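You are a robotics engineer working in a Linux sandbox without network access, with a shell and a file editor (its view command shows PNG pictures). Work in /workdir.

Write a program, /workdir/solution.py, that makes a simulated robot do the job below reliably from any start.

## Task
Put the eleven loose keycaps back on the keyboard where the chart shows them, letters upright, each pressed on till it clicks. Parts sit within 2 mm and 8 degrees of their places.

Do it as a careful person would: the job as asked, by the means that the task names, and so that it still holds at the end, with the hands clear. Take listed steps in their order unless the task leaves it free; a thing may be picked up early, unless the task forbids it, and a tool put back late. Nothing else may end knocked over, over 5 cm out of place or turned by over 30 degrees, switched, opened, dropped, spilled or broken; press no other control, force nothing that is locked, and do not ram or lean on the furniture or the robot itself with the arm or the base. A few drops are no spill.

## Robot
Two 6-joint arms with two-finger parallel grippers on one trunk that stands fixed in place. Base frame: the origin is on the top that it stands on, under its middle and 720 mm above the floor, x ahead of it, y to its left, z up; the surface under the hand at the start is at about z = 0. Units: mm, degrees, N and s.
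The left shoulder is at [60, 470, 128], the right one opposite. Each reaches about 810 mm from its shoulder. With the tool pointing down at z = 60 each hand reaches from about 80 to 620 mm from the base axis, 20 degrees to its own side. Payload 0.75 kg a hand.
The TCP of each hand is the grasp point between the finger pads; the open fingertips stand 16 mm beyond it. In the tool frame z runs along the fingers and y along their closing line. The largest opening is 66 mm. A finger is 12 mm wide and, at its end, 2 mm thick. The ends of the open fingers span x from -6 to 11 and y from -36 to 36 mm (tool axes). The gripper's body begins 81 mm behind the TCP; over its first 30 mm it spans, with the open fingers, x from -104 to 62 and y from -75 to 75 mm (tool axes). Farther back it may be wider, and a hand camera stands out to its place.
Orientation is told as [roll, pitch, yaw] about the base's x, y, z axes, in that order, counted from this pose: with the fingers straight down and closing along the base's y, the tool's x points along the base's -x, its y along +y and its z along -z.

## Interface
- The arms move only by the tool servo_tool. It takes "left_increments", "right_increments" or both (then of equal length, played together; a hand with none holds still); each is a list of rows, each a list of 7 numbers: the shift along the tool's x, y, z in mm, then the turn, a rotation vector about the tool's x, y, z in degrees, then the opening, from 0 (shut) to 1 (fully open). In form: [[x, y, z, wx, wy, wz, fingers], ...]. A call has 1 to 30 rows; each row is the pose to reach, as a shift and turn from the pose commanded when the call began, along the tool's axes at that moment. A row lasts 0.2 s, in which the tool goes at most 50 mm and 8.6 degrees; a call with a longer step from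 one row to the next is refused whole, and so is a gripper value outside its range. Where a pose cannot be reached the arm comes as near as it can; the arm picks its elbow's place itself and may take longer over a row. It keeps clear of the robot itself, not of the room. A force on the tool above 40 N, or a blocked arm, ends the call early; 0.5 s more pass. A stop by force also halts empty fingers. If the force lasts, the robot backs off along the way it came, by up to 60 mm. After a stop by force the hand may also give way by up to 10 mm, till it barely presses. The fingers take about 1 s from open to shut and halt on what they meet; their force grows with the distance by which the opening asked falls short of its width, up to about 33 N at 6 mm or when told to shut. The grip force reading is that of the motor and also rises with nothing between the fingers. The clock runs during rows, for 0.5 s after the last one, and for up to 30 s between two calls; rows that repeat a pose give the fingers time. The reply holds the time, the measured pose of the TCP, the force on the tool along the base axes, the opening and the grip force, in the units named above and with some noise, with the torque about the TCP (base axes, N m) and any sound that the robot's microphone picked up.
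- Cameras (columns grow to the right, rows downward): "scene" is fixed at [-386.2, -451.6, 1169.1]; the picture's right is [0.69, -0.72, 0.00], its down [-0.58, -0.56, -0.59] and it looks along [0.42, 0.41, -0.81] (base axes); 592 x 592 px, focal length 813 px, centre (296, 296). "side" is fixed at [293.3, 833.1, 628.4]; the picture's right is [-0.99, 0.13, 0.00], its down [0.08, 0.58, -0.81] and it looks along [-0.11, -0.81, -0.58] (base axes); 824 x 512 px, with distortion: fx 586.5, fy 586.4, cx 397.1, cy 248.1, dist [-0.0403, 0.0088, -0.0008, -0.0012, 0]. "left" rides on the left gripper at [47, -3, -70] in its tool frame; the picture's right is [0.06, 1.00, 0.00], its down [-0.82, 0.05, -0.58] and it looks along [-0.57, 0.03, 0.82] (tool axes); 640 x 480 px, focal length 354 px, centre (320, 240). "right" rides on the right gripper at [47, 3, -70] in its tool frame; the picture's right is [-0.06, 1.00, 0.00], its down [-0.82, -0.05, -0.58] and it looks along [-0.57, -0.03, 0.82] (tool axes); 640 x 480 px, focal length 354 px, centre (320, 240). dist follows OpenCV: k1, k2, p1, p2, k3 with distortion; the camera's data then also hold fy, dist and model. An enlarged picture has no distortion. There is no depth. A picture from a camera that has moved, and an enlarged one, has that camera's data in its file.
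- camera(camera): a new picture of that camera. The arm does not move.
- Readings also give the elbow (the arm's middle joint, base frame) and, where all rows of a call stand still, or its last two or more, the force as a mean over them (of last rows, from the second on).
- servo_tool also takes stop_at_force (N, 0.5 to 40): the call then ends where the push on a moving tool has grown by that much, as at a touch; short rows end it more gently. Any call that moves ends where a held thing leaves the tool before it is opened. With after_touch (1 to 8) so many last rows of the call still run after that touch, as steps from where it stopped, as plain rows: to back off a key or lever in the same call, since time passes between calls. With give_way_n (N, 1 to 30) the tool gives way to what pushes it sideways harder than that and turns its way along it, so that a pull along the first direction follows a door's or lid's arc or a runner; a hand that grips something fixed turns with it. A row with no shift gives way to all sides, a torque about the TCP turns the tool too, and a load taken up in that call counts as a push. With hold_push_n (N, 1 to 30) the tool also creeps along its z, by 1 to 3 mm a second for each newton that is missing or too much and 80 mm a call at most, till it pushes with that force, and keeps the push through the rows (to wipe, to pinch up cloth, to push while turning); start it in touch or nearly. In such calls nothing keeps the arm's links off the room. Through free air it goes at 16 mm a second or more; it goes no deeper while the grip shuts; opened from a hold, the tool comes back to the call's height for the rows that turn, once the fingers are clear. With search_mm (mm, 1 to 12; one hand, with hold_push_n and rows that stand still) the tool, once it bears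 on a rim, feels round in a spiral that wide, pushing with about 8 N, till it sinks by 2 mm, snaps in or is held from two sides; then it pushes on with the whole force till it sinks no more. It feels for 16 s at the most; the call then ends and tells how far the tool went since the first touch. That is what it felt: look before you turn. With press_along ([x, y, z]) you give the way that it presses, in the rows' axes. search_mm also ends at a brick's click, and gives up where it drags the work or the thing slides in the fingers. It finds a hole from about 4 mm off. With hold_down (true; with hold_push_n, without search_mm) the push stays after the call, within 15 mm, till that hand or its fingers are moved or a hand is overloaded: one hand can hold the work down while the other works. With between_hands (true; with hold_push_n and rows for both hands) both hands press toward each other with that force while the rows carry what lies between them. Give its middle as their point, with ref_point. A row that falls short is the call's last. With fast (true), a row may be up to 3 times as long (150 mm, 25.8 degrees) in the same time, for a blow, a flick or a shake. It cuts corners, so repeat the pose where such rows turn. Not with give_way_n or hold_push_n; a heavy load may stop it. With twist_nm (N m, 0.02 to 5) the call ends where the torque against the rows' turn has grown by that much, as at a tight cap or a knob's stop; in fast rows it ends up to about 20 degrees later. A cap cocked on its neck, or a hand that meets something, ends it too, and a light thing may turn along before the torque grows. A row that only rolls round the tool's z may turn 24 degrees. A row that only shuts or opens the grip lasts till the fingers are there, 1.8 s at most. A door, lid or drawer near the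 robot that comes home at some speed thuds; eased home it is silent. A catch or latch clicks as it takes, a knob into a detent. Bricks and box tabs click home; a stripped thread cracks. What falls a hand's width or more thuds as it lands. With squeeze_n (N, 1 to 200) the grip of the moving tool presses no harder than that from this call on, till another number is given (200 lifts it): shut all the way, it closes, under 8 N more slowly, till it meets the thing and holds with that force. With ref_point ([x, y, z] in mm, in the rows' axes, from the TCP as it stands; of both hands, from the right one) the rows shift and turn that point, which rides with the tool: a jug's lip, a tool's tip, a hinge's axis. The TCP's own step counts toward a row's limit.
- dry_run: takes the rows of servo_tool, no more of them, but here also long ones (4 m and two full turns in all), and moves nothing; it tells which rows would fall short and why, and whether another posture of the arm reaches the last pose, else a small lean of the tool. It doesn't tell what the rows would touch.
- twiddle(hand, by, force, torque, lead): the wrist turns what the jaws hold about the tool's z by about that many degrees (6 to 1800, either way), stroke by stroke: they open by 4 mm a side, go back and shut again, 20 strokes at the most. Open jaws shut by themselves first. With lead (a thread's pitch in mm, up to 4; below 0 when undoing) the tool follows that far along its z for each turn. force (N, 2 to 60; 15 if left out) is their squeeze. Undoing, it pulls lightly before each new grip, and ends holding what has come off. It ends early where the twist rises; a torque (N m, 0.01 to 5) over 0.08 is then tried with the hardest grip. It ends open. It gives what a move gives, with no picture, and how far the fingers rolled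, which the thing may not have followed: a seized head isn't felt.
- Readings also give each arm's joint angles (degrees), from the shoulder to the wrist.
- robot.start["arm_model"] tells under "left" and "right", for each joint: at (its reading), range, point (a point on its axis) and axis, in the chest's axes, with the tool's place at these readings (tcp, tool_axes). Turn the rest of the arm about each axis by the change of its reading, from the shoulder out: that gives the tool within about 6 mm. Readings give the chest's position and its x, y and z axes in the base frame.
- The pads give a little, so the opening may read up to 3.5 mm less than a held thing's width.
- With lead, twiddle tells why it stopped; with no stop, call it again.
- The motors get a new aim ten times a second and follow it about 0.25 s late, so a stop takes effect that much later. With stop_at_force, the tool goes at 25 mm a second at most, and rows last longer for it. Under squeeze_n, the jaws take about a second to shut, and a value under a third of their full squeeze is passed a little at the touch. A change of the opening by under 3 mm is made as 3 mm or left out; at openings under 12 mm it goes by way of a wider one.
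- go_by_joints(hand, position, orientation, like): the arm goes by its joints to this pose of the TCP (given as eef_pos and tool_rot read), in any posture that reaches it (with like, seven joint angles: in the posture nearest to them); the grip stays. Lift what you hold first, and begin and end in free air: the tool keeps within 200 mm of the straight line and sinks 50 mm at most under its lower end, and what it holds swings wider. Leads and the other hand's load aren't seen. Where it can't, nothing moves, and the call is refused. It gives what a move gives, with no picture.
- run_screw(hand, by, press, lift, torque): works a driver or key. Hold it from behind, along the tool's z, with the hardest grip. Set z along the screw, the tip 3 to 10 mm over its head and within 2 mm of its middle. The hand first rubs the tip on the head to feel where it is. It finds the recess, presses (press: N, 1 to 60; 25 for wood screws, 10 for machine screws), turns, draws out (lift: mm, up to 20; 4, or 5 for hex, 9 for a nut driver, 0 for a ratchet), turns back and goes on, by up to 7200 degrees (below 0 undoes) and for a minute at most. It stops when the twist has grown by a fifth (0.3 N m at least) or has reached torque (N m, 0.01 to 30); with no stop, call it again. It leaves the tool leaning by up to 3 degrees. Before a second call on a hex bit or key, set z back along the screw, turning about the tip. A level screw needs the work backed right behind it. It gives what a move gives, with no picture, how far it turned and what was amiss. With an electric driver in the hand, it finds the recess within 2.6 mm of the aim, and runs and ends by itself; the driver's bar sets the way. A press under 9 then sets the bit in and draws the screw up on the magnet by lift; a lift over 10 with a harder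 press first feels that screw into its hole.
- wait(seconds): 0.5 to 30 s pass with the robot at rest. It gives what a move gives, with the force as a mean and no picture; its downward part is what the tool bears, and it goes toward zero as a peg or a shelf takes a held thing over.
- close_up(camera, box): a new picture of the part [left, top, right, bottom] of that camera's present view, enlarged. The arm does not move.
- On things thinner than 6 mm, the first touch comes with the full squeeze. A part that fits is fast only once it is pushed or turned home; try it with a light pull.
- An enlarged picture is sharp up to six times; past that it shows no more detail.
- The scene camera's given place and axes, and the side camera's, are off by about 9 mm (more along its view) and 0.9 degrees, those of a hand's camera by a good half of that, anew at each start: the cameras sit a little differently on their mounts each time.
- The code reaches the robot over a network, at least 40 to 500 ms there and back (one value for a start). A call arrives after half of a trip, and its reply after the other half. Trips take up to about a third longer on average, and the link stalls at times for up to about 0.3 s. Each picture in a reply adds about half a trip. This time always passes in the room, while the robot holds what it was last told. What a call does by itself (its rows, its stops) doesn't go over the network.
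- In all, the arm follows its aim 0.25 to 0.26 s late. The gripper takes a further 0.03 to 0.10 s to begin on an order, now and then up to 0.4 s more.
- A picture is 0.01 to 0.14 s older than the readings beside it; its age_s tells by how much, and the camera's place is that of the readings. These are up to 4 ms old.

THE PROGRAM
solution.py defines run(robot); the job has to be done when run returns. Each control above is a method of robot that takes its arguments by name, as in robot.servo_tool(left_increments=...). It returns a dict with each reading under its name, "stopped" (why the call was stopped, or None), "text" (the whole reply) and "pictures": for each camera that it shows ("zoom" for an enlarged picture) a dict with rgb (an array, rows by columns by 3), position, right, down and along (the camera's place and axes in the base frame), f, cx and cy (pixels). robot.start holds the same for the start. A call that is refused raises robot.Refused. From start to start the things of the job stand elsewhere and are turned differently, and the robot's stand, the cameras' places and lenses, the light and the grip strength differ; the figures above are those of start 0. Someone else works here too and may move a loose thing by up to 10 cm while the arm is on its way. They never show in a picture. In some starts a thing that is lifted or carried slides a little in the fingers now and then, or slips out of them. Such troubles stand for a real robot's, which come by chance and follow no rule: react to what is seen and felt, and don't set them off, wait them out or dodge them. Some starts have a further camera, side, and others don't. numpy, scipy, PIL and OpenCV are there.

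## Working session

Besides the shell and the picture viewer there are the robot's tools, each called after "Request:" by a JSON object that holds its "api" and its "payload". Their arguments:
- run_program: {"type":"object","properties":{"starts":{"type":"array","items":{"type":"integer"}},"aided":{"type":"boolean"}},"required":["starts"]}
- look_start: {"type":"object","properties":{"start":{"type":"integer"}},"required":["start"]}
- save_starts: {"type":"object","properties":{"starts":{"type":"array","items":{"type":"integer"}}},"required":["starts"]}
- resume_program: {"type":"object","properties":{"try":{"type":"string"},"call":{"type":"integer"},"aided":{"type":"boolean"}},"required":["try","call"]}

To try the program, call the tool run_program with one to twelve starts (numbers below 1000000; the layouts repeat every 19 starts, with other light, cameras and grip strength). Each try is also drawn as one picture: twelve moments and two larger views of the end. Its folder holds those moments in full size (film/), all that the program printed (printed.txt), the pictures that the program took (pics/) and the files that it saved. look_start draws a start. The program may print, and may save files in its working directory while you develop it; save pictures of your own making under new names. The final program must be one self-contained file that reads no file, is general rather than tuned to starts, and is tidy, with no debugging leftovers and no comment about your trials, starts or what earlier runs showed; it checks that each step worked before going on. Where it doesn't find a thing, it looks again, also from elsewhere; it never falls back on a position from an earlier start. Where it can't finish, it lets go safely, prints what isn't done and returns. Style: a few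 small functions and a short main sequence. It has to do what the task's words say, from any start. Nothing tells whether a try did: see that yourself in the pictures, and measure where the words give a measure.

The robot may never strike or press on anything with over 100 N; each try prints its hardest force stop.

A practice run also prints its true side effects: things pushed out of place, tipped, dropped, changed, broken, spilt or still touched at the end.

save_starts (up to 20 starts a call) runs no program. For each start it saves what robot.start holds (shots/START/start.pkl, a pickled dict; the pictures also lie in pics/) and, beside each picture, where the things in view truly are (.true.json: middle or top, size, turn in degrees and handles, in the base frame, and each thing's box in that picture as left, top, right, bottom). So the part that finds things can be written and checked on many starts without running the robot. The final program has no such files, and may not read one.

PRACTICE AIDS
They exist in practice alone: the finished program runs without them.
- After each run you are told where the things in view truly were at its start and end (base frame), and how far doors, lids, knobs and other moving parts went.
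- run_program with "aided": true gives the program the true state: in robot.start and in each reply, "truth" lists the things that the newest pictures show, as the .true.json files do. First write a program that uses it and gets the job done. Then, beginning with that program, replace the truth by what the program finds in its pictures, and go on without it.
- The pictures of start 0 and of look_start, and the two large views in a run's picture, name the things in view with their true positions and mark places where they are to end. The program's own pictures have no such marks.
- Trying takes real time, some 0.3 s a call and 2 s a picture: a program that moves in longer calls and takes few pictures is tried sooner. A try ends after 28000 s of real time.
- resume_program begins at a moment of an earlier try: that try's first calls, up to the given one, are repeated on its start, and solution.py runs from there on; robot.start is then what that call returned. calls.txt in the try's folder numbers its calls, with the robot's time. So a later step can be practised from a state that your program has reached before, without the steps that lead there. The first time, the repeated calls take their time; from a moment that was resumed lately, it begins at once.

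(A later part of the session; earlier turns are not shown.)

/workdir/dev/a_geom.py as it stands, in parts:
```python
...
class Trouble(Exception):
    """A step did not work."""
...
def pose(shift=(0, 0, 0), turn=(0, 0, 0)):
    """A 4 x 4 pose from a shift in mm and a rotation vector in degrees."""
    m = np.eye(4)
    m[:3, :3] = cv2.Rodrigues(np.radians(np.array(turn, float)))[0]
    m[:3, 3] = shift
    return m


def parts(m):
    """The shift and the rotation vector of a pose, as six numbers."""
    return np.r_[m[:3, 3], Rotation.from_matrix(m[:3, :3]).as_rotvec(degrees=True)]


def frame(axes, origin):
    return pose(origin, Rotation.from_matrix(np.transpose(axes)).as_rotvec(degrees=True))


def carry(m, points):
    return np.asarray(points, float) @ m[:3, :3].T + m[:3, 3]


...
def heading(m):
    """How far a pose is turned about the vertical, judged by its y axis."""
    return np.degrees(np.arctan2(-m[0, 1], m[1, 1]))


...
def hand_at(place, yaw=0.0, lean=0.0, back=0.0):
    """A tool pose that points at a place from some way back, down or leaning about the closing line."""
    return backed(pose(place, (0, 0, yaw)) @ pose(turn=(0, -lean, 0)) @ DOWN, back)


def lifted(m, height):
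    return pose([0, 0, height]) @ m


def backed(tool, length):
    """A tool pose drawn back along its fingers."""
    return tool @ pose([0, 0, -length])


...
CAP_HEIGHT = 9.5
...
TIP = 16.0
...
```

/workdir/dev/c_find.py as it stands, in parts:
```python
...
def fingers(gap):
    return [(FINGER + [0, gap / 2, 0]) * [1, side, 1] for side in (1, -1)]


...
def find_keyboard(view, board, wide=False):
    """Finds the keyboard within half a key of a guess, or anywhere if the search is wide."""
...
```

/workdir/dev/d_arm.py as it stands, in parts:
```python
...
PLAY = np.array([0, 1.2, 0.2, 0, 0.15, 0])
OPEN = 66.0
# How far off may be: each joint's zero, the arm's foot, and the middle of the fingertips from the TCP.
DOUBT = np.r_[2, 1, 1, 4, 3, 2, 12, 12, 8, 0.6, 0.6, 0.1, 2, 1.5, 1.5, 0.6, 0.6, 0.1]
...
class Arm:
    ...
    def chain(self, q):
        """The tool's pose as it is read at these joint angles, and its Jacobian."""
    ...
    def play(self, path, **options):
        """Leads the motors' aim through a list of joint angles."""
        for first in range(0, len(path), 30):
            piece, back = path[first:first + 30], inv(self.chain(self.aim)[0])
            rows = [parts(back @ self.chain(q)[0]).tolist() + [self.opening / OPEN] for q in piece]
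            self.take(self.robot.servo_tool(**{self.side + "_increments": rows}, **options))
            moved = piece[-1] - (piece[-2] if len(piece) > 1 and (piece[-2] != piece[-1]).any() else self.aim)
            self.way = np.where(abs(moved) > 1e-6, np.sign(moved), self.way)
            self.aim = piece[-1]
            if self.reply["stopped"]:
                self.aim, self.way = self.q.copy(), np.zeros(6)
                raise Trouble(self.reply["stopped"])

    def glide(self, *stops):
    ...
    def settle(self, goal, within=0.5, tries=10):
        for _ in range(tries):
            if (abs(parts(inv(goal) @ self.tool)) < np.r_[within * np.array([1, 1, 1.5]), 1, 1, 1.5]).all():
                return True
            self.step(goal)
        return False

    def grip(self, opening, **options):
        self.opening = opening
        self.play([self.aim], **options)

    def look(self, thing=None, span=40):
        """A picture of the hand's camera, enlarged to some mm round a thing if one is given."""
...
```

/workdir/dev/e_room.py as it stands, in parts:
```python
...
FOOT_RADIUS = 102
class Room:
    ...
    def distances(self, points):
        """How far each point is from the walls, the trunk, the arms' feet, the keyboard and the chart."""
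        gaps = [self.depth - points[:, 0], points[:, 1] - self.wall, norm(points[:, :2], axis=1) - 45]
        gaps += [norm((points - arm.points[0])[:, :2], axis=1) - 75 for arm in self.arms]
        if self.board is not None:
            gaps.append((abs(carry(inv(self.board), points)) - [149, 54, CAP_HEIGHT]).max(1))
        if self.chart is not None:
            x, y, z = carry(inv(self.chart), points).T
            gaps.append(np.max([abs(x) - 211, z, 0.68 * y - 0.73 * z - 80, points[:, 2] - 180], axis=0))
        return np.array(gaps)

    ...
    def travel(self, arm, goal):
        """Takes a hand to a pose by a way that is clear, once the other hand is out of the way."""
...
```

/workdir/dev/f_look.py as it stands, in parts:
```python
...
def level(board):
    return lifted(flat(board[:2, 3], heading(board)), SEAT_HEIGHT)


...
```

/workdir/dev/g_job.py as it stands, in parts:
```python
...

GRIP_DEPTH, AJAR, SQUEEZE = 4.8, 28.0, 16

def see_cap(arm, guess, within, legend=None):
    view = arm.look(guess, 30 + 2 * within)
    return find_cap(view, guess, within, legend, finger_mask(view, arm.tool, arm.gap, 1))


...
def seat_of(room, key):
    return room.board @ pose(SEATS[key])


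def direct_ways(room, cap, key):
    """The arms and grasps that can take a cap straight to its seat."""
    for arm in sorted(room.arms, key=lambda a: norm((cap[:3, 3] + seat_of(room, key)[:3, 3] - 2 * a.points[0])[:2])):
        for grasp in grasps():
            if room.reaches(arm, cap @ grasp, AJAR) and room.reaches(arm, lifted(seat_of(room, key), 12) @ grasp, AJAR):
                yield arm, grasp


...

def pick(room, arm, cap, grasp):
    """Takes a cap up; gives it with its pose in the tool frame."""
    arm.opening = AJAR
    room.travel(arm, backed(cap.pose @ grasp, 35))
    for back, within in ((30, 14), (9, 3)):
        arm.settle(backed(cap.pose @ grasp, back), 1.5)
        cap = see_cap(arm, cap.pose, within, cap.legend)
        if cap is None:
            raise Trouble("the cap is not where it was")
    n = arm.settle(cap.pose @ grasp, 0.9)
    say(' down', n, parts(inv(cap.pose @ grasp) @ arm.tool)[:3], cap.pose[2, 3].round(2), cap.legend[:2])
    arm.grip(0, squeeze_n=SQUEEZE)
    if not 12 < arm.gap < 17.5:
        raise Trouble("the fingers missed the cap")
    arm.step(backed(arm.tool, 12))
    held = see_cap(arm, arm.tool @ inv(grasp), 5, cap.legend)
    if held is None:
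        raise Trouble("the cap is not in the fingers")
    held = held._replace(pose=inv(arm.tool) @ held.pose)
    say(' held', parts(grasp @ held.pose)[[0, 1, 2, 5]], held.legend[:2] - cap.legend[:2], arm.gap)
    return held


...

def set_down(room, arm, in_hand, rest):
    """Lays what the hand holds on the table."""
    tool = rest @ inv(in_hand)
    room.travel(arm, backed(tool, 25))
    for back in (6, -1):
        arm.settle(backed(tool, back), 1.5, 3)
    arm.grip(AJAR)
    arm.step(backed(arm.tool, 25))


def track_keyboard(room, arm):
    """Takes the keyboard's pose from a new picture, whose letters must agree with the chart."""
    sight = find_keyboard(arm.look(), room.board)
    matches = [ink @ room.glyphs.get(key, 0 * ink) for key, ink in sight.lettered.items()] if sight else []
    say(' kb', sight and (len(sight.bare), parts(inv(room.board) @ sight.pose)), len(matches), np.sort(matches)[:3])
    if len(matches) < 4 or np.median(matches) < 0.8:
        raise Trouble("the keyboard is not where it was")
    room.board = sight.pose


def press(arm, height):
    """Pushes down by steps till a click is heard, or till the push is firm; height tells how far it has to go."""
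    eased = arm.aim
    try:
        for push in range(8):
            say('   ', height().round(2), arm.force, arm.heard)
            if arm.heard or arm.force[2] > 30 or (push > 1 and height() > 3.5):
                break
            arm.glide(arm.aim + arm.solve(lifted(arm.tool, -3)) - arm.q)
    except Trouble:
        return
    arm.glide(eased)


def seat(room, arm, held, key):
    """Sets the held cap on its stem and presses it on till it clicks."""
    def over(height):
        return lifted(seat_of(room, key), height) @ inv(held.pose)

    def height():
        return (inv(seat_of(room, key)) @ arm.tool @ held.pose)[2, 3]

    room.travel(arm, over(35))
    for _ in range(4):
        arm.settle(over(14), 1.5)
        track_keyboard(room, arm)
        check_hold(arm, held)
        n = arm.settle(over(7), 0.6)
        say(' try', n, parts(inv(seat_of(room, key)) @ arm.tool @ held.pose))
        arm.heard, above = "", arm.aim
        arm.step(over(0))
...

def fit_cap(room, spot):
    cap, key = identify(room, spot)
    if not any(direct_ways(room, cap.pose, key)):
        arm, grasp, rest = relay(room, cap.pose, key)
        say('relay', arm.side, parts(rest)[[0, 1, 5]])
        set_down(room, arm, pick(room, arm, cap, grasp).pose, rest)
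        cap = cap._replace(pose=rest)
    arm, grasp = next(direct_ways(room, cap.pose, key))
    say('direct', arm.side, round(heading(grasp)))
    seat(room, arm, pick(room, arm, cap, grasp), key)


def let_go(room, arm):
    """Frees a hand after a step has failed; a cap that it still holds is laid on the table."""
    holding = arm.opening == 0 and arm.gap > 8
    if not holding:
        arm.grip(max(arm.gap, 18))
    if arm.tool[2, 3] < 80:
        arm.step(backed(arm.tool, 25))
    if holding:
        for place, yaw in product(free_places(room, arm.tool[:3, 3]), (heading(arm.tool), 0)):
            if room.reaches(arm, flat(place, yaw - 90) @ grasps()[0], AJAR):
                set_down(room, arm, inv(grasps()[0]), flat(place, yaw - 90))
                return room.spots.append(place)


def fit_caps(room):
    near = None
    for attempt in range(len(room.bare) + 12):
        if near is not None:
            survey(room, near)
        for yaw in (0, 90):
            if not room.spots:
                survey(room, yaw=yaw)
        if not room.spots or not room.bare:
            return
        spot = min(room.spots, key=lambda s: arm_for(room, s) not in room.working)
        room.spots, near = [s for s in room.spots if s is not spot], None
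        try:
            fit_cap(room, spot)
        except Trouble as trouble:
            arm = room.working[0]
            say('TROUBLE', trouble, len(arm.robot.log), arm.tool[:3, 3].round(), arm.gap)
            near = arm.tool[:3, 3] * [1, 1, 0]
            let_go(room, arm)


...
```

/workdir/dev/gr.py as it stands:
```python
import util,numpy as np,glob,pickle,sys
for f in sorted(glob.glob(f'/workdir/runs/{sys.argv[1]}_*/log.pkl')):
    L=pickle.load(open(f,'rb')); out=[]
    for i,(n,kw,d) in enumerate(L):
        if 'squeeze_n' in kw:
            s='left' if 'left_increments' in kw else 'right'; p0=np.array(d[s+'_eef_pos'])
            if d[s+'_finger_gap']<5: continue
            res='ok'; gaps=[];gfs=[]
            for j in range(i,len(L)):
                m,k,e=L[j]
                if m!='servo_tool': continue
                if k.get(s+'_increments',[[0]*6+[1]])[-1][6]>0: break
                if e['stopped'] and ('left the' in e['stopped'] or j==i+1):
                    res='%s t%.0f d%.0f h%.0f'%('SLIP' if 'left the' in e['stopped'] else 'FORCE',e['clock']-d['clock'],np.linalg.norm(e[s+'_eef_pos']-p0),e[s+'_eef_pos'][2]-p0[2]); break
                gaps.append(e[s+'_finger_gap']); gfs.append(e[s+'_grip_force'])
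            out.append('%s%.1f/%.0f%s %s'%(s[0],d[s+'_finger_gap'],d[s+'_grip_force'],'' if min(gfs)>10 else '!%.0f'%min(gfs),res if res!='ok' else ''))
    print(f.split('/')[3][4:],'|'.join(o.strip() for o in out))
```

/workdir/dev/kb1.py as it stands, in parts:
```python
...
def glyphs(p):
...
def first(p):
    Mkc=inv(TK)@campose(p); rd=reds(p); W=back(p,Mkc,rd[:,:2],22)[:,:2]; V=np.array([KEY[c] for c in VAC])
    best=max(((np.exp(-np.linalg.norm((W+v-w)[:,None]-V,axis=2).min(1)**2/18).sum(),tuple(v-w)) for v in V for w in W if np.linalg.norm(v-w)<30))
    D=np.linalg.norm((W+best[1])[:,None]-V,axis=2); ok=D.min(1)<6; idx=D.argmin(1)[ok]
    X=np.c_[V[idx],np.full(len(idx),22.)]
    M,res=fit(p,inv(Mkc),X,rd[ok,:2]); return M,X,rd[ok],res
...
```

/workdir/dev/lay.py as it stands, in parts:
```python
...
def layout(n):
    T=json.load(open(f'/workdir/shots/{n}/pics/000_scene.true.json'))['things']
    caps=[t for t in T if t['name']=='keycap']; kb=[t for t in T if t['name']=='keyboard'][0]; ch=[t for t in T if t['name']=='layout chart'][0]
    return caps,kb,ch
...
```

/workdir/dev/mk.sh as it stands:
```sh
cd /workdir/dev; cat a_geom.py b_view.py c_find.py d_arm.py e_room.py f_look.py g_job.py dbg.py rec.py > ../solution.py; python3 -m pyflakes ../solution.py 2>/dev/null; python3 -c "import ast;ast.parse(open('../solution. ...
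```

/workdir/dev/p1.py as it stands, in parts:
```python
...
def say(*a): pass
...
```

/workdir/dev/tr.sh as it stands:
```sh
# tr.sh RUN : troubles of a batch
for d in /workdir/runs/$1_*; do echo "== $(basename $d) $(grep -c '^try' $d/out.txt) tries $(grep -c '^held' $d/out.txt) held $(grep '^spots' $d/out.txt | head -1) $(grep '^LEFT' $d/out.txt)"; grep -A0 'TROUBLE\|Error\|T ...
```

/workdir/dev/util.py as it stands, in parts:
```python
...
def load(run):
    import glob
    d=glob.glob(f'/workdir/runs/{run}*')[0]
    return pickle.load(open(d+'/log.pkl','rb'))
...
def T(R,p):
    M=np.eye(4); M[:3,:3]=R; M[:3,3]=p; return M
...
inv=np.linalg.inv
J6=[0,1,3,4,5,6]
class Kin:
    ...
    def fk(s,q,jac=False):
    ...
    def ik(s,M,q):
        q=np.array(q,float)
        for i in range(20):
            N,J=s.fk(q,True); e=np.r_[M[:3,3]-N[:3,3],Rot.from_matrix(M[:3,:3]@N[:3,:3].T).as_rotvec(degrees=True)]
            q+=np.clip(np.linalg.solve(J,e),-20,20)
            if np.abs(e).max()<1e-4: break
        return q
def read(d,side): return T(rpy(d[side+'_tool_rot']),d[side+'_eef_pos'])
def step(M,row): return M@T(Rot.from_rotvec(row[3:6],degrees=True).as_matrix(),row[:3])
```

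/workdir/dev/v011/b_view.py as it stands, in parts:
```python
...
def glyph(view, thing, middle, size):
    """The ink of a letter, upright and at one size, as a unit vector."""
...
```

```bash
cd /workdir/dev; cat > k1.py <<'E'
import util,sys,numpy as np
from util import *
D=[];T_=[]
for run in sys.argv[1:]:
    L=load(run); st=L[0][2]
    for s in ('left','right'):
        k=Kin(st,s); aim=read(st,s); prev=None
        for n,kw,d in L[1:]:
            if n!='servo_tool' or s+'_increments' not in kw: continue
            rows=kw[s+'_increments']; aim=step(aim,rows[-1])
            q=k.ik(read(d,s),np.array(d[s+'_joint angles'])[J6])
            if d['stopped'] or 'out of reach' in d['text']: aim=read(d,s); prev=None; continue
            qa=k.ik(aim,q); M,J=k.fk(q,True)
            F=np.r_[d[s+'_ft_force'],d[s+'_wrist_torque']]
            tau=J[:3].T@F[:3]*180/np.pi/1000+J[3:].T@F[3:]
            if F[2]>8 and prev is not None and prev[2]>5: D.append(qa-q-prev[0]); T_.append(tau-prev[1])
            prev=(qa-q,tau,F[2])
D=np.array(D);T_=np.array(T_); print(len(D))
for j in range(6):
    g=-(D[:,j]@T_[:,j])/(D[:,j]@D[:,j]); print(j,'Nm/deg',round(g,3),'Nm/rad',round(g*57.3,1),'corr',np.corrcoef(D[:,j],T_[:,j])[0,1].round(2),D[:,j].std().round(2))
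E
python3 k1.py 012_start36 012_start20 012_start22
```

```text
86
0 Nm/deg -1.179 Nm/rad -67.6 corr 0.09 0.03
1 Nm/deg 5.491 Nm/rad 314.6 corr -0.56 0.18
2 Nm/deg 1.907 Nm/rad 109.3 corr -0.21 0.14
3 Nm/deg 0.306 Nm/rad 17.5 corr -0.09 0.06
4 Nm/deg 1.423 Nm/rad 81.5 corr -0.44 0.2
5 Nm/deg 0.113 Nm/rad 6.5 corr -0.24 0.1
```

```bash
cd /workdir/dev; cat > k1.py <<'E'
import util,sys,numpy as np
from util import *
D=[];T_=[];FF=[]
for run in sys.argv[1:]:
    L=load(run); st=L[0][2]
    for s in ('left','right'):
        k=Kin(st,s); aim=read(st,s); first=None; last=None
        for n,kw,d in L[1:]:
            if n!='servo_tool' or s+'_increments' not in kw: continue
            rows=kw[s+'_increments']; aim=step(aim,rows[-1])
            q=k.ik(read(d,s),np.array(d[s+'_joint angles'])[J6])
            if d['stopped'] or 'out of reach' in d['text']: aim=read(d,s); first=last=None; continue
            qa=k.ik(aim,q); M,J=k.fk(q,True)
            F=np.r_[d[s+'_ft_force'],d[s+'_wrist_torque']]
            tau=J[:3].T@F[:3]*180/np.pi/1000+J[3:].T@F[3:]
            if F[2]>3 and M[2,3]<50:
                if first is None: first=(qa-q,tau,F)
                elif F[2]>first[2][2]+12: D.append(qa-q-first[0]); T_.append(tau-first[1]); FF.append(F-first[2])
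            else: first=None
D=np.array(D);T_=np.array(T_); print(len(D))
for j in range(6):
    g=-(D[:,j]@T_[:,j])/(D[:,j]@D[:,j]); print(j,'Nm/deg',round(g,3),'Nm/rad',round(g*57.3,1),'corr',np.corrcoef(D[:,j],T_[:,j])[0,1].round(2),D[:,j].mean().round(2),D[:,j].std().round(2))
print(np.c_[D,T_][:8]); print(np.array(FF)[:8])
E
python3 k1.py 012_start36 012_start20 012_start22 012_start26 012_start23 012_start27
```

```text
90
0 Nm/deg 1.49 Nm/rad 85.4 corr -0.41 0.0 0.09
1 Nm/deg 6.419 Nm/rad 367.8 corr -0.87 1.17 0.39
2 Nm/deg 4.17 Nm/rad 239.0 corr -0.41 0.42 0.26
3 Nm/deg 0.591 Nm/rad 33.9 corr -0.09 -0.04 0.07
4 Nm/deg 1.701 Nm/rad 97.5 corr -0.81 -1.06 0.4
5 Nm/deg 0.199 Nm/rad 11.4 corr -0.71 0.28 0.21
[[  0.13   1.02   0.12  -0.28  -0.81   0.45   0.03  -5.56  -0.44  -0.01   2.24  -0.01]
 [ -0.02   0.81   0.36   0.07  -0.88   0.14   0.06  -5.56  -1.3    0.02   1.52  -0.16]
 [  0.     1.08   0.49   0.01  -1.2    0.18  -0.02  -7.29  -1.45   0.     2.17  -0.16]
 [ -0.     1.39   0.56   0.04  -1.42   0.35  -0.11  -9.14  -1.76   0.06   2.76  -0.12]
 [  0.02   1.65   0.68  -0.01  -1.72   0.49  -0.39 -10.83  -2.2   -0.02   3.18  -0.17]
 [  0.03   1.06   0.13  -0.03  -0.65   0.51   0.16  -6.6   -2.07   0.09   1.39  -0.08]
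 [  0.03   1.41   0.18  -0.02  -0.91   0.6    0.22  -8.87  -2.71   0.16   1.91  -0.08]
 [ -0.02   1.04   0.13   0.05  -0.57   0.43   0.36  -6.28  -2.1    0.22   1.26  -0.01]]
[[-6.5   7.3  15.4   0.21  0.21  0.01]
 [-3.9   5.8  12.7  -0.01  0.26 -0.15]
 [-5.6   8.5  16.8  -0.01  0.3  -0.15]
 [-7.2  10.9  21.1  -0.04  0.39 -0.11]
 [-7.8  12.9  24.9  -0.07  0.48 -0.16]
 [-4.6   4.6  16.4  -0.06  0.25 -0.07]
 [-6.4   6.3  22.1  -0.09  0.36 -0.07]
 [-4.5   3.6  15.6  -0.04  0.28  0.  ]]
```

```bash
cd /workdir/dev; mkdir -p v012; cp a_geom.py b_view.py c_find.py d_arm.py e_room.py f_look.py g_job.py v012/
python3 - <<'E'
import re
def sub(f,a,b):
    s=open(f).read(); assert s.count(a)==1,(f,a,s.count(a)); open(f,'w').write(s.replace(a,b))
sub('d_arm.py','''            if self.reply["stopped"]:
                self.aim, self.way = self.q.copy(), np.zeros(6)
                raise Trouble(self.reply["stopped"])
''','''            if self.reply["stopped"] or "out of reach" in self.reply["text"]:
                self.aim, self.way = self.q.copy(), np.zeros(6)
                raise Trouble(self.reply["stopped"] or f"the {self.side} hand fell short")
''')
sub('d_arm.py','''    def grip(self, opening, **options):''','''    def push(self, force):
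        """Adds about so many N to the downward push of the tool."""
        self.glide(self.aim - np.degrees(self.chain(self.q)[1][2]) * force / STIFFNESS)

    def grip(self, opening, **options):''')
sub('d_arm.py','''OPEN = 66.0
''','''STIFFNESS = 5500  # N mm per degree
OPEN = 66.0
''')
sub('e_room.py','axis=1) - 75 for arm','axis=1) - FOOT_RADIUS for arm')
s=open('g_job.py').read()
a=s.index('def pick('); b=s.index('def track_keyboard')
s=s[:a]+'''def set_down(room, arm, in_hand, rest):
    """Lays what the hand holds on the table."""
    tool = rest @ inv(in_hand)
    room.travel(arm, backed(tool, 25))
    for back in (6, -0.5):
        arm.settle(backed(tool, back), 1.5, 3)
    arm.grip(AJAR)
    arm.step(backed(arm.tool, 25))


def pick(room, arm, cap, grasp):
    """Takes a cap up, anew if it hangs low in the fingers; gives it with its pose in the tool frame."""
    for tries_left in (2, 1, 0):
        arm.opening = AJAR
        room.travel(arm, backed(cap.pose @ grasp, 35))
        for back, within in ((30, 14), (11, 3)):
            arm.settle(backed(cap.pose @ grasp, back), 1.5)
            cap = see_cap(arm, cap.pose, within, cap.legend)
            if cap is None:
                raise Trouble("the cap is not where it was")
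        n = arm.settle(cap.pose @ grasp, 0.9)
        say(' down', n, parts(inv(cap.pose @ grasp) @ arm.tool)[:3], cap.pose[2, 3].round(2), cap.legend[:2], arm.force)
        arm.grip(0, squeeze_n=SQUEEZE)
        if not 12 < arm.gap < 19.5:
            raise Trouble("the fingers missed the cap")
        arm.step(backed(arm.tool, 12))
        held = see_cap(arm, arm.tool @ inv(grasp), 5, cap.legend)
        if held is None:
            raise Trouble("the cap is not in the fingers")
        held = held._replace(pose=inv(arm.tool) @ held.pose)
        say(' held', parts(grasp @ held.pose)[[0, 1, 2, 5]], held.legend[:2] - cap.legend[:2], arm.gap)
        if (grasp @ held.pose)[2, 3] > -1.8 or not tries_left:
            return held
        set_down(room, arm, held.pose, cap.pose)


def follow_hold(arm, held):
    """The held cap as it sits now; it may have slid along the fingers."""
    view, slides = arm.look(arm.tool @ held.pose), [pose([0, 0, z]) @ held.pose for z in np.arange(-1, 6, 0.25)]
    matches = [glyph(view, arm.tool @ slid, held.legend, held.size) @ held.glyph for slid in slides]
    say(' hold', round(max(matches), 2), np.argmax(matches) / 4 - 1, arm.gap)
    if max(matches) < 0.6:
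        raise Trouble("the cap has turned in the fingers")
    return held._replace(pose=slides[np.argmax(matches)])


'''+s[b:]
a=s.index('def track_keyboard'); b=s.index('def fit_cap(')
s=s[:a]+'''def track_keyboard(room, arm):
    """Takes the keyboard's pose from a new picture; gives the keys in it whose letters agree with the chart."""
    sight = find_keyboard(arm.look(), room.board)
    right = {key for key, ink in sight.lettered.items() if ink @ room.glyphs.get(key, 0 * ink) > 0.85} if sight else ()
    say(' kb', sight and (len(sight.bare), parts(inv(room.board) @ sight.pose), len(sight.lettered)), len(right))
    if len(right) < 4:
        raise Trouble("the keyboard is not where it was")
    room.board = sight.pose
    return right


def set_on_stem(room, arm, held, key):
    """Lowers the held cap till the fingertips are level with the other keys, and lets it sink on its stem."""
    def over(height):
        return lifted(seat_of(room, key), height) @ inv(held.pose)

    room.travel(arm, over(35))
    arm.settle(over(15), 1.5)
    track_keyboard(room, arm)
    held = follow_hold(arm, held)
    height = CAP_HEIGHT - 0.5 - carry(inv(held.pose), [0, 0, TIP])[2]
    n = arm.settle(over(max(height, 6) + 1.5), 0.6)
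    arm.step(over(height))
    say(' try', n, round(height, 1), parts(inv(seat_of(room, key)) @ arm.tool @ held.pose), arm.force)
    arm.grip(arm.gap + 2.3)
    say(' free', arm.gap, arm.reply[arm.side + '_grip_force'], arm.force)
    arm.step(backed(arm.tool, 14))
    if key not in track_keyboard(room, arm):
        raise Trouble("the cap does not sit on its stem")


def press_home(room, arm, key):
    """Presses on a cap with the shut fingers till it clicks."""
    tool = hand_at(carry(seat_of(room, key), [0, 0, CAP_HEIGHT]), heading(arm.tool), 0, TIP)
    arm.grip(0)
    arm.settle(backed(tool, 4), 1.0)
    arm.heard, above = "", arm.aim
    arm.step(tool)
    for _ in range(9):
        say('   ', parts(inv(tool) @ arm.tool)[:3], arm.force, arm.heard)
        if "snap" in arm.heard or arm.force[2] > 28:
            break
        arm.push(5)
    arm.glide(above)
    arm.step(backed(tool, 25))
    room.board = level(room.board)
    if "snap" not in arm.heard:
        say('TROUBLE no click')
    room.bare.remove(key)


'''+s[b:]
s=s.replace('''    seat(room, arm, pick(room, arm, cap, grasp), key)
''','''    set_on_stem(room, arm, pick(room, arm, cap, grasp), key)
    press_home(room, arm, key)
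''').replace('GRIP_DEPTH, AJAR, SQUEEZE = 4.8, 28.0, 16','GRIP_DEPTH, AJAR, SQUEEZE = 6.8, 28.0, 8')
s=s.replace('''    holding = arm.opening == 0 and arm.gap > 8
    if not holding:
        arm.grip(max(arm.gap, 18))
''','''    holding = arm.opening == 0 and arm.gap > 8
''')
s=s.replace('range(len(room.bare) + 12)','range(len(room.bare) + 5)')
open('g_job.py','w').write(s)
E
time python3 p1.py 1; sh mk.sh
```

```text
Still running in the background as job /tmp/bash_jobs.1000/009e66d8aca5 (pid 4037).
```

```bash
cat /tmp/bash_jobs.1000/009e66d8aca5/stdout | cut -c1-400
```

```text
(no output)
```

```bash
kill -- -$(cat /tmp/bash_jobs.1000/009e66d8aca5/pid); cd /workdir/dev; timeout 100 python3 -X faulthandler -c "
import faulthandler,sys; faulthandler.dump_traceback_later(40,exit=True); sys.argv=['p1.py','1','0']; exec(open('p1.py').read())" 2>&1 | tail -20
```

```text
Timeout (0:00:40)!
Thread 0x00007f60ed168780 (most recent call first):
  File "<string>", line 43 in clearances
  File "<string>", line 51 in allows
  File "<string>", line 57 in <genexpr>
  File "<string>", line 57 in reaches
  File "<string>", line 44 in direct_ways
  File "<string>", line 61 in relay
  File "<string>", line 55 in job
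  File "<string>", line 16 in attempt
  File "<string>", line 58 in <module>
  File "<string>", line 2 in <module>
```

```bash
cd /workdir/dev; cat x5.py x5a.py lay.py; python3 - <<'E'
import lay,numpy as np
for n in range(19):
    caps,kb,ch=lay.layout(n)
    o=[]
    for c in caps:
        p=np.array(c['centre'][:2]); d=min(np.linalg.norm(p-[60,470]),np.linalg.norm(p-[60,-470]))
        if d<215 or np.linalg.norm(p)<190: o.append((*p,int(d),int(np.linalg.norm(p)),c['yaw']))
    print(n,[tuple(int(v) for v in x) for x in o])
E
head -c 2500 /workdir/runs/013_start0/out.txt
```

```text
import re
def body(robot):
    room=Room(robot); res=[]
    for arm in room.arms: room.park(arm)
    arm=room.arms[0]; foot=arm.points[0]*[1,1,0]
    def probe(poses):
        qs=[arm.solve(p) for p in poses]; qs=qs[:next((i for i,q in enumerate(qs) if q is None),len(qs))]
        if len(qs)<3: return
        path=list(np.linspace(arm.aim,qs[0],5)[1:-1])+qs; back=inv(arm.chain(arm.aim)[0])
        r=robot.dry_run(left_increments=[parts(back@arm.chain(q)[0]).tolist()+[28/66] for q in path])
        res.append((path,r['text']))
    for ang in (-60,):
        d=np.array([np.cos(np.radians(ang)),np.sin(np.radians(ang)),0])
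        for z,lean in ((20,0),(60,0),(120,0),(20,20)):
            for yaw in range(-150,151,30):
                probe([pose(foot+d*r+[0,0,z],np.array([-d[1],d[0],0])*lean)@hand_at([0,0,0],ang+yaw) for r in np.linspace(230,100,27)])
    for ang in (0,45,90):
        d=np.array([np.cos(np.radians(ang)),np.sin(np.radians(ang)),0])
        for z in (20,110):
            for yaw in range(-180,180,30):
                probe([hand_at(d*r+[0,0,z],yaw) for r in np.linspace(190,60,27)])
    pickle.dump(res,open('res.pkl','wb'))
import util,pickle,re
for f in ('a_geom','b_view','c_find','d_arm','e_room'): exec(open(f+'.py').read())
res=pickle.load(open('../runs/013_start0/res.pkl','rb')); print(len(res)); print(res[5][1][-420:])
class R: pass
r=R(); r.start=pickle.load(open('/workdir/shots/0/start.pkl','rb')); room=Room(r); arm=room.arms[0]; arm.errors=np.zeros(18); room.depth=900
out=[]
for path,t in res:
    m=re.search(r'rows? (\d+)',t); k=int(m.group(1))-1 if m and 'short' in t else None
    q=path[k] if k is not None else path[-1]; T=arm.true(q); g=room.clearances(arm,q,28)
    foot=norm(T[:2,3]-[60,470])<240
    out.append('%s%s z%.0f y%.0f r%.0f g%.0f'%('' if k is not None else '-','F' if foot else 'P',T[2,3],heading(T)+(60 if foot else 0),norm(T[:2,3]-([60,470] if foot else 0)),g[3 if foot else 2])+(' early' if k is not None and k<4 else ''))
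print('; '.join(out[:44])); print('; '.join(o for o in out[44:]))
import re,json,numpy as np,glob,pickle
def layout(n):
    T=json.load(open(f'/workdir/shots/{n}/pics/000_scene.true.json'))['things']
    caps=[t for t in T if t['name']=='keycap']; kb=[t for t in T if t['name']=='keyboard'][0]; ch=[t for t in T if t['name']=='layout chart'][0]
    return caps,kb,ch
if __name__=='__main__':
  for n in range(19):
    caps,kb,ch=layout(n); P=np.array([c['centre'][:2] for c in caps])
    d=np.linalg.norm(np.c_[P[:,0]-60,abs(P[:,1])-470],axis=1)
    print(n,len(caps),kb['centre'][:2],ch['centre'][:2],ch['yaw'],'shoulder',d.min().round(),d.max().round(),'pole',np.linalg.norm(P,axis=1).min().round(),'x',P[:,0].min(),P[:,0].max(),'|y|',abs(P[:,1]).min(),abs(P[:,1]).max())
0 [(215, 353, 194, 413, -26)]
1 [(141, 12, 465, 141, 68)]
2 [(103, -123, 349, 160, 139)]
3 [(124, -81, 394, 148, 78)]
4 [(254, 379, 214, 456, -135), (136, 335, 154, 361, -114), (78, -65, 405, 101, 86), (140, -309, 179, 339, -135), (52, -134, 336, 143, -77)]
5 []
6 []
7 [(273, -454, 213, 529, 12)]
8 [(110, 344, 135, 361, 72), (146, -327, 166, 358, -103), (63, 129, 341, 143, 144), (78, -35, 435, 85, -130)]
9 []
10 []
11 [(217, -392, 175, 448, 49)]
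12 [(82, -273, 198, 285, 82), (125, 0, 474, 125, 43)]
13 [(131, 341, 147, 365, -34), (244, -453, 184, 514, -84), (162, -288, 208, 330, 0), (207, 349, 190, 405, -177), (116, -270, 207, 293, 94)]
14 []
15 [(61, -132, 338, 145, -142), (218, -380, 181, 438, -149), (151, -89, 391, 175, 122)]
16 [(119, -81, 393, 143, -68), (119, -36, 437, 124, -117)]
17 [(157, 320, 178, 356, 44), (174, -74, 412, 189, 22)]
18 [(230, 381, 191, 445, -105), (165, 342, 165, 379, -50), (133, 119, 358, 178, 111)]
```

```bash
cd /workdir/dev; sed -i 's/^    q=path/    q=path/' x5a.py; sed 's/exec(open(f+.\.py.).read())/exec(open("v012\/"+f+".py").read())/' x5a.py > /tmp/x5b.py; PYTHONPATH=. python3 /tmp/x5b.py | cut -c1-2200; cat p2.py
```

```text
s=open('p1.py').read()
s=s.replace("Arm.play=play","""Arm.play=play
old=Room.travel; seen=[0]
def travel(self,arm,goal):
    try: old(self,arm,goal)
    except Trouble:
        if seen[0]<1:
            seen[0]+=1; N='far side pole footL footR kb chart elbow table tips'.split()
            print(N,'\\nq',arm.q.round(),self.clearances(arm,arm.q,arm.opening).round(),'\\ng',arm.solve(goal).round(),self.clearances(arm,arm.solve(goal),arm.opening).round())
            for z in (48,80):
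                st=[arm.q]+[arm.solve(m) for m in (backed(arm.tool,max(z-arm.tool[2,3],0)),goal)]
                path = np.concatenate([np.linspace(a, b, 20) for a, b in zip(st, st[1:])]); print(np.min([self.clearances(arm,q,arm.opening) for q in path],0).round())
        raise
Room.travel=travel""").replace("t0=time.time();","t0=time.time(); seen[0]=0;").replace("*out,flush","*out[:1],flush")
exec(s)Traceback (most recent call last):
  File "/tmp/x5b.py", line 1, in <module>
    import util,pickle,re
  File "/workdir/dev/util.py", line 1, in <module>
    import pickle,numpy as np,cv2,sys
ModuleNotFoundError: No module named 'cv2'
```

```bash
cd /workdir/dev; sed 's/exec(open(f+.\.py.).read())/exec(open("v012\/"+f+".py").read())/' x5a.py > x5b.py; python3 x5b.py | cut -c1-2200
```

```text
116
left hand would fall short: row 24, 25, 26, 27, 28, 29, 30 (row 24: the arm would meet the robot's body; short by 3.0 mm and 0.0 degrees; no clear posture reaches the last pose from here)
F z20 y210 r227 g52 early; F z20 y-120 r169 g14; F z20 y-90 r165 g14; F z20 y-60 r167 g13; F z20 y-30 r143 g7; F z20 y0 r133 g-6; F z20 y30 r158 g22; F z20 y60 r172 g18; F z20 y90 r165 g14; F z20 y120 r169 g14; F z20 y150 r142 g-26; F z60 y210 r227 g52 early; F z60 y-120 r159 g4; F z60 y-90 r155 g4; F z60 y-60 r152 g-1; F z60 y-30 r133 g-2; F z60 y-0 r118 g-21; F z60 y30 r143 g7; F z60 y60 r157 g3; F z60 y90 r155 g4; F z60 y120 r154 g-0; F z60 y150 r132 g-33; F z120 y210 r227 g52 early; F z120 y240 r229 g74 early; -F z120 y-90 r100 g-51; -F z120 y-60 r102 g-48; -F z120 y-30 r103 g-31; -F z120 y0 r103 g-36; -F z120 y30 r103 g-31; -F z120 y60 r102 g-48; -F z120 y90 r100 g-51; -F z120 y120 r99 g-53; -F z120 y150 r97 g-50; F z21 y208 r228 g86 early; F z21 y238 r229 g99 early; F z20 y-90 r145 g19; F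 z19 y-58 r146 g18; F z19 y-28 r122 g14; F z19 y0 r113 g1; F z19 y28 r137 g29; F z19 y58 r151 g23; F z20 y90 r145 g19; F z21 y122 r144 g15; F z21 y152 r123 g-13
P z20 y-180 r112 g-39; P z20 y-150 r77 g-30; P z20 y-120 r99 g-23; P z20 y-90 r95 g-26; P z20 y-60 r97 g-22; P z20 y-30 r73 g-24; P z20 y-0 r73 g-36; P z20 y30 r73 g-24; P z20 y60 r97 g-22; -P z20 y90 r135 g14; P z20 y120 r189 g64 early; P z20 y150 r187 g44 early; P z110 y-180 r87 g-41; -P z110 y-150 r57 g-40; -P z110 y-120 r59 g-39; -P z110 y-90 r60 g-42; -P z110 y-60 r62 g-37; -P z110 y-30 r63 g-29; -P z110 y-0 r63 g-44; -P z110 y30 r63 g-29; -P z110 y60 r62 g-37; -P z110 y90 r135 g14; P z110 y120 r189 g64 early; P z110 y150 r187 g44 early; P z20 y180 r183 g62; P z20 y-150 r117 g-36; P z20 y-120 r107 g-41; P z20 y-90 r93 g-8; P z20 y-60 r104 g-19; P z20 y-30 r101 g-24; P z20 y0 r87 g-10; P z20 y30 r83 g-27; P z20 y60 r68 g-42; -P z20 y90 r167 g55; P z20 y120 r191 g65 early; P z20 y150 r189 g64 early; P z110 y180 r188 g66 early; P z110 y-150 r92 g-42; -P z110 y-120 r57 g-39; P z110 y-90 r58 g-33; P z110 y-60 r64 g-43; P z110 y-30 r61 g-40; -P z110 y0 r62 g-28; -P z110 y30 r63 g-42; -P z110 y60 r63 g-42; -P z110 y90 r167 g55; P z110 y120 r191 g65 early; P z110 y150 r189 g64 early; P z20 y180 r130 g9; P z20 y-150 r104 g-19; P z20 y-120 r112 g-13; P z20 y-90 r127 g-24; P z20 y-60 r82 g-28; P z20 y-30 r104 g-19; P z20 y0 r105 g-16; P z20 y30 r102 g-18; P z20 y60 r78 g-21; P z70 y158 r211 g87 early; P z20 y120 r193 g86 early; P z20 y150 r192 g68 early; P z110 y180 r190 g69 early; P z110 y-150 r74 g-37; P z110 y-120 r122 g-8; P z110 y-90 r107 g-44; P z110 y-60 r67 g-36; P z110 y-30 r84 g-33; P z110 y0 r80 g-40; -P z110 y30 r62 g-37; P z110 y60 r68 g-26; P z141 y158 r218 g96 early; P z110 y120 r193 g86 early; P z110 y150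 r192 g68 early
```

```bash
cd /workdir/dev; sed -i 's/lifted(seat_of(room, key), 12)/lifted(seat_of(room, key), 15)/' g_job.py; (timeout 400 python3 p1.py 1 0 1 2 3 4 5 6 7 8 > /tmp/p1a.txt 2>&1 &) ; timeout 400 python3 p1.py 1 9 10 11 12 13 14 15 16 17 18 > /tmp/p1b.txt 2>&1; sleep 20; cat /tmp/p1a.txt /tmp/p1b.txt | cut -c1-330
```

```text
0 19s rows 1061 relays  Q0r(220,50) Y0r(220,50) F0r(220,50) C0r(220,50) B0r(220,50)
1 14s rows 948 relays  Y0r(220,0) F0r(220,0) C0r(220,50)
2 15s rows 950 relays  Y0r(220,50) A0r(220,50) K0r(220,50)
3 13s rows 921 relays  Q15r(120,50) C0r(120,50)
4 29s rows 1009 relays  Q0r(95,75) R15l(95,75) Y15r(95,75) F15r(95,75) chartviews 1
5 13s rows 950 relays  Y0r(220,50) F0r(220,50) C0r(220,50)
6 12s rows 810 relays  Q0r(170,0)
7 13s rows 926 relays  Q0r(170,0) Y15r(170,0)
8 18s rows 995 relays  Q0r(120,50) R25l(120,50) F15r(120,50) C0r(120,50) B25l(120,50)
9 14s rows 1018 relays  Y0r(220,50) F0r(220,50) C0r(220,50) B0r(220,50)
10 14s rows 905 relays  Q0r(120,50)
11 19s rows 1004 relays  Q0r(120,50) E15l(120,50) K15l(120,50) C0r(120,50)
12 14s rows 983 relays  Q15r(220,-50) E25l(220,-50)
13 16s rows 989 relays  Q0r(120,0) R25l(120,0) F15r(120,0) B15r(120,0)
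14 13s rows 943 relays  Y0r(220,50) F0r(220,50) C0r(220,50)
15 16s rows 993 relays  Q0r(120,50) P15r(120,50) C0r(120,50)
16 15s rows 956 relays  Y0r(220,50) P15r(220,50) F0r(220,50) C0r(220,50)
17 18s rows 1069 relays  Q0r(220,50) Y0r(220,50) F0r(220,50) C0r(220,50)
18 14s rows 932 relays  Q0r(220,50) F0r(220,50) G15l(220,50) C0r(220,50)
```

```bash
cd /workdir/dev; sh mk.sh
```

```text
(no output)
```

Request:
{"api": "run_program", "payload": {"starts": [36,27], "aided": true}}

```text
start 36: the program ran to its end; ended at 1038 s after 698 calls; force stops 0; side effects: none; picture: runs/014_start36/film.png
truly, at the start (base frame, mm): keycap middle [333.0, -212.0, 5.0], turned -56.0 degrees; keycap middle [447.0, 362.0, 5.0], turned 111.0 degrees; keycap middle [157.0, 320.0, 5.0], turned 44.0 degrees; keycap middle [341.0, -159.0, 5.0], turned -70.0 degrees; keycap middle [341.0, -402.0, 5.0], turned 4.0 degrees; keycap middle [457.0, 168.0, 5.0], turned -43.0 degrees; keycap middle [436.0, -183.0, 5.0], turned 35.0 degrees; keycap middle [425.0, 265.0, 5.0], turned 102.0 degrees; keycap middle [257.0, 200.0, 5.0], turned 99.0 degrees; keycap middle [427.0, -290.0, 5.0], turned -176.0 degrees; keycap middle [174.0, -74.0, 5.0], turned 22.0 degrees; keyboard middle [342.0, 40.0, 16.0], turned -90.0 degrees; layout chart middle [576.0, 72.0, 89.0], turned -86.0 degrees
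truly, at the end (base frame, mm): keycap middle [361.0, 145.0, 27.0], turned -89.0 degrees; keycap middle [361.0, 107.0, 27.0], turned -90.0 degrees; keycap middle [361.0, 88.0, 27.0], turned -95.0 degrees; keycap middle [361.0, 50.0, 27.0], turned -93.0 degrees; keycap middle [361.0, -27.0, 27.0], turned -90.0 degrees; keycap middle [342.0, 140.0, 27.0], turned -90.0 degrees; keycap middle [342.0, 83.0, 27.0], turned -90.0 degrees; keycap middle [342.0, 64.0, 27.0], turned -89.0 degrees; keycap middle [342.0, 7.0, 28.0], turned -93.0 degrees; keycap middle [323.0, 92.0, 27.0], turned -90.0 degrees; keycap middle [323.0, 54.0, 27.0], turned -90.0 degrees; keyboard middle [342.0, 40.0, 16.0], turned -90.0 degrees

start 27: the program ran to its end; ended at 636 s after 472 calls; force stops 0; side effects: none; picture: runs/014_start27/film.png
truly, at the start (base frame, mm): keycap middle [203.0, -239.0, 5.0], turned -40.0 degrees; keycap middle [420.0, 359.0, 5.0], turned -40.0 degrees; keycap middle [110.0, 344.0, 5.0], turned 72.0 degrees; keycap middle [252.0, -157.0, 5.0], turned -116.0 degrees; keycap middle [333.0, -158.0, 5.0], turned -38.0 degrees; keycap middle [333.0, 263.0, 5.0], turned -134.0 degrees; keycap middle [146.0, -327.0, 5.0], turned -103.0 degrees; keycap middle [200.0, 300.0, 5.0], turned -64.0 degrees; keycap middle [63.0, 129.0, 5.0], turned 144.0 degrees; keycap middle [307.0, -204.0, 5.0], turned 90.0 degrees; keycap middle [78.0, -35.0, 5.0], turned -130.0 degrees; keyboard middle [242.0, 40.0, 16.0], turned -90.0 degrees; layout chart middle [484.0, 51.0, 89.0], turned -81.0 degrees
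truly, at the end (base frame, mm): keycap middle [237.0, -138.0, 8.0], turned -20.0 degrees; keycap middle [261.0, 107.0, 27.0], turned -91.0 degrees; keycap middle [110.0, 344.0, 5.0], turned 72.0 degrees; keycap middle [261.0, 50.0, 27.0], turned -90.0 degrees; keycap middle [333.0, -158.0, 5.0], turned -38.0 degrees; keycap middle [229.0, 252.0, 5.0], turned -90.0 degrees; keycap middle [242.0, 83.0, 27.0], turned -90.0 degrees; keycap middle [242.0, 64.0, 27.0], turned -90.0 degrees; keycap middle [242.0, 7.0, 27.0], turned -87.0 degrees; keycap middle [223.0, 92.0, 27.0], turned -91.0 degrees; keycap middle [223.0, 54.0, 27.0], turned -90.0 degrees; keyboard middle [242.0, 40.0, 16.0], turned -90.0 degrees; layout chart middle [484.0, 51.0, 89.0], turned -81.0 degrees
FAILED
```

```bash
cd /workdir/dev; sh tr.sh 014 150 30; python3 gr.py 014; sed -n 7,75p ../runs/014_start36/out.txt | cut -c1-150; tail -12 ../runs/014_start27/out.txt
```

```text
== 014_start27 7 tries 12 held spots 11 11 619 
the keyboard is not where it was 221 [232. 139. 54.] 16.7
--
no cap could be read at [123. 71.] 284 [115. 76. 117.] 66.0
--
 8 (right hand): the held thing left the tool 313 [181. -108. 92.] 0.0
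--
the keyboard is not where it was 463 [234. 140. 53.] 17.0
--
the left hand has no clear way to [119. 77. 115.] 473 [124. 74. 108.] 66.0
Traceback (most recent call last): File "solution.py", line 1086, in run try: body(robot) ~~~~^^^^^^^ File "solution.py", line 1061, in body fit_caps(
== 014_start36 10 tries 15 held spots 11 11 727 LEFT ['K']
 25 (left hand): the held thing left the tool 70 [346. 6. 81.] 0.0
--
the cap is not where it was 127 [425. 263. 49.] 27.4
--
no cap could be read at [59. -19.] 592 [55. -89. 82.] 66.1
--
no cap could be read at [59. -20.] 627 [53. -91. 82.] 66.1
--
no cap could be read at [58. -19.] 662 [54. -89. 82.] 66.1
--
no cap could be read at [58. -17.] 697 [54. -87. 81.] 66.1
start27 r16.7/8!8|l16.7/9!8|l17.0/6!6|l15.6/7!6|l16.7/6!5|l16.7/8!8|r16.7/6!6 SLIP t4 d151 h74|r17.3/5!5|r17.0/7!6|l17.3/8!8|l16.7/8!8|l17.0/7!6
start36 l15.7/8!7 SLIP t8 d224 h60|l14.8/8!7|l16.0/7!7|l17.4/8!7|l16.2/8!8|r16.0/6!5|r17.1/7!7|l16.8/9!7|r17.1/9!8|l17.1/9!8|r16.5/6!6|l17.1/9!5|r16.5/9!8|l16.8/9!8|l16.2/6!6
direct left 90
down True [0.6 -0.14 0.55] -0.26 [-1.06 1.36] [3.3 -2.7 -2.2]
held [-0.07 -0.95 -0.68 0.15] [-0.04 0.01] 15.7
TROUBLE stopped in row 25 (left hand): the held thing left the tool; the commanded pose is now the measured one 70 [346. 6. 81.] 0.0
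spots 11 11 727
cap R [159.77 319.61 0.32 44.57] [0.99 0.83]
direct left -90
down True [-0.42 -0.75 -0.47] 0.32 [-1.11 1.16] [-0.1 -1.5 -2.4]
held [0.05 1.77 -1.77 0.07] [-0.01 -0.09] 14.8
kb (5, array([-0.12, -0.12, 0. , -0.09, -0.07, 0.1 ]), 16) 15
hold 0.99 -0.25 14.8
try False 4.8 [-0.77 0.06 3.41 -0.34 0.2 -0.16] [-1. 2. 1.1]
free 17.9 0.1 [0.8 -1. 1.4]
kb (6, array([-0.08, -0.08, 0.15, -0.12, 0.09, 0.02]), 15) 14
 [-0.49 -0.12 -1.05] [2.7 -4.2 -0.1] 
 [-0.48 -0.14 -0.65] [2.8 -4.8 5.7] 
 [-0.58 -0.24 -0.65] [-1.2 1. 6.1] 
 [-0.77 -0.72 0.44] [2.4 -3.7 8. ] snap
cap G [427.95 263.34 0.72 102.26] [0.99 0.87]
direct left 90
TROUBLE the cap is not where it was 127 [425. 263. 49.] 27.4
spots 10 10 727
cap A [459.64 165.9 1.89 -42.38] [1. 0.49]
direct left 0
down True [-0.47 0.62 -0.12] 0.45 [-1.19 1.24] [5. -4. -1.8]
held [0.31 0.05 -0.36 0.13] [0.03 0. ] 16.0
kb (1, array([-0.17, 0.69, -0.22, -0.09, 0.03, 0.01]), 12) 11
hold 0.99 0.0 16.0
try True 5.9 [0.26 0.01 6.67 -0.06 0.07 -0.04] [-1.5 1.6 1.6]
free 19.0 0.1 [1.3 -1. 1.8]
kb (1, array([0.29, 0.04, 0.1 , 0.02, 0. , -0.04]), 14) 14
 [-0.18 0.29 -1.22] [0.3 -1. 2.9] 
 [0.04 0.02 0.19] [0.5 -1.2 8.6] snap
cap E [451.01 359.64 1.36 111.68] [0.99 0.82]
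direct left 90
down False [-1.05 -0.34 2.18] 0.87 [-1.13 1.34] [4.7 -1.5 -2.3]
held [-0.06 -2.93 1.66 0.82] [-0.19 0.05] 17.4
kb (6, array([-0.42, -0.01, 0.17, 0.15, 0.22, 0.06]), 12) 12
hold 0.99 0.0 17.4
try True 8.0 [-1.12 -0.17 9.62 -0.02 0.06 0.17] [0.2 0.5 -2.1]
free 20.2 0.0 [2.6 -2.8 -0.6]
kb (6, array([0.04, -0.21, -0.21, -0.02, -0. , -0.01]), 14) 13
 [-1.68 -1.39 -3.93] [-0.4 -0.1 0.3] 
 [-1.04 -0.05 -0.95] [-0.5 -0.3 3.2] 
 [-0.75 0.35 0.65] [0.9 -2. 8.1] snap
cap G [365.71 324.53 0.96 106.88] [0.99 0.87]
direct left 90
down True [0.87 -0.31 0.52] 0.66 [-1.36 1.35] [5. -2.2 -1.7]
held [-0.07 -0.8 -0.1 0.09] [-0.03 0.04] 16.2
kb (3, array([-0.18, -0.45, 0.11, -0.11, -0.03, -0.05]), 14) 14
hold 0.99 0.0 16.2
try True 6.2 [-0.09 0.23 5.84 0.07 0.16 0.12] [0.4 -0.1 2.5]
free 19.0 0.0 [-1.1 1.5 1.3]
kb (3, array([0.08, 0.2 , -0.22, -0.04, -0.03, -0.05]), 16) 16
 [-1.02 -1.06 -2.07] [3.7 -6.7 -0.9] 
 [-1.39 -0.69 -0.74] [3.1 -6.5 1.3] 
 [-1.19 -0.29 -0.73] [1.8 -3. 3.2] 
 [-1.17 0.01 -0.82] [0. -0.3 3.8] 
 [-1.19 0.08 -0.66] [2.3 -3.1 9.2] 
 [-1.1 0.18 0.25] [1.9 -4.7 11.9] snap
cap P [345.99 -401.93 0.31 3.73] [0.99 0.83]
direct right 90
down True [0.23 0.15 0.33] -0.12 [-1.15 1.26] [-2.7 -0.6 -1.3]
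held [0.1 0.7 -0.46 -0.5 ] [0.05 0.09] 16.0
kb (0, array([0.24, -0.08, 0.22, -0.18, -0.26, 0.01]), 8) 7
hold 0.99 0.0 16.0
try False 5.8 [-1.67 2.14 7.36 0.35 0.4 0.09] [1.9 1.3 1. ]
free 19.0 0.1 [-0.8 -1.1 1. ]
kb (0, array([0.32, 0.05, 0.48, 0.09, -0.49, -0.09]), 8) 8
 [0.86 -0.73 -0.98] [-0.1 1.6 4.7] 
 [0.96 -0.62 -0.79] [-0.9 1.5 9.7] 
 [1.07 -0.53 0.2 ] [-0.2 -0.7 11.4] snap
cap A [222.87 250.29 0.78 -90.62] [1. 0.49]
direct left 90
down True [0.39 0.42 0.77] -0.28 [-1.28 1.33] [-1.7 2.7 1.5]
held [-0.08 0.68 1.97 0.08] [-0.07 0.02] 17.0
kb None 0
TROUBLE the keyboard is not where it was 463 [234. 140. 53.] 17.0
spots 4 4 619
TROUBLE the left hand has no clear way to [119. 77. 115.] 473 [124. 74. 108.] 66.0
Traceback (most recent call last): File "solution.py", line 1086, in run try: body(robot) ~~~~^^^^^^^ File "solution.py", line 1061, in body fit_caps(room) ~~~~~~~~^^^^^^ File "solution.py", line 1038, in fit_caps survey(room, near) ~~~~~~^^^^^^^^^^^^ File "solution.py", line 844, in survey look_for_caps(room, arm_for(room, place), place, yaw * np.sign(place[1])) ~~~~~~~~~~~~~^^^^^^^^^^^^^^^^^^^^^^^^^^^^^^^^^^^^^^^^^^^^^^^^^^^^^^^^^^^^ File "solution.py", line 829, in look_for_caps room.travel(arm, tool) ~~~~~~~~~~~^^^^^^^^^^^ File "solution.py", line 726, in travel raise Trouble(f"the {arm.side} hand has no clear way to {goal[:3, 3].round()}") <run_path>.Trouble: the left hand has no clear way to [82. 115. 256.]
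```

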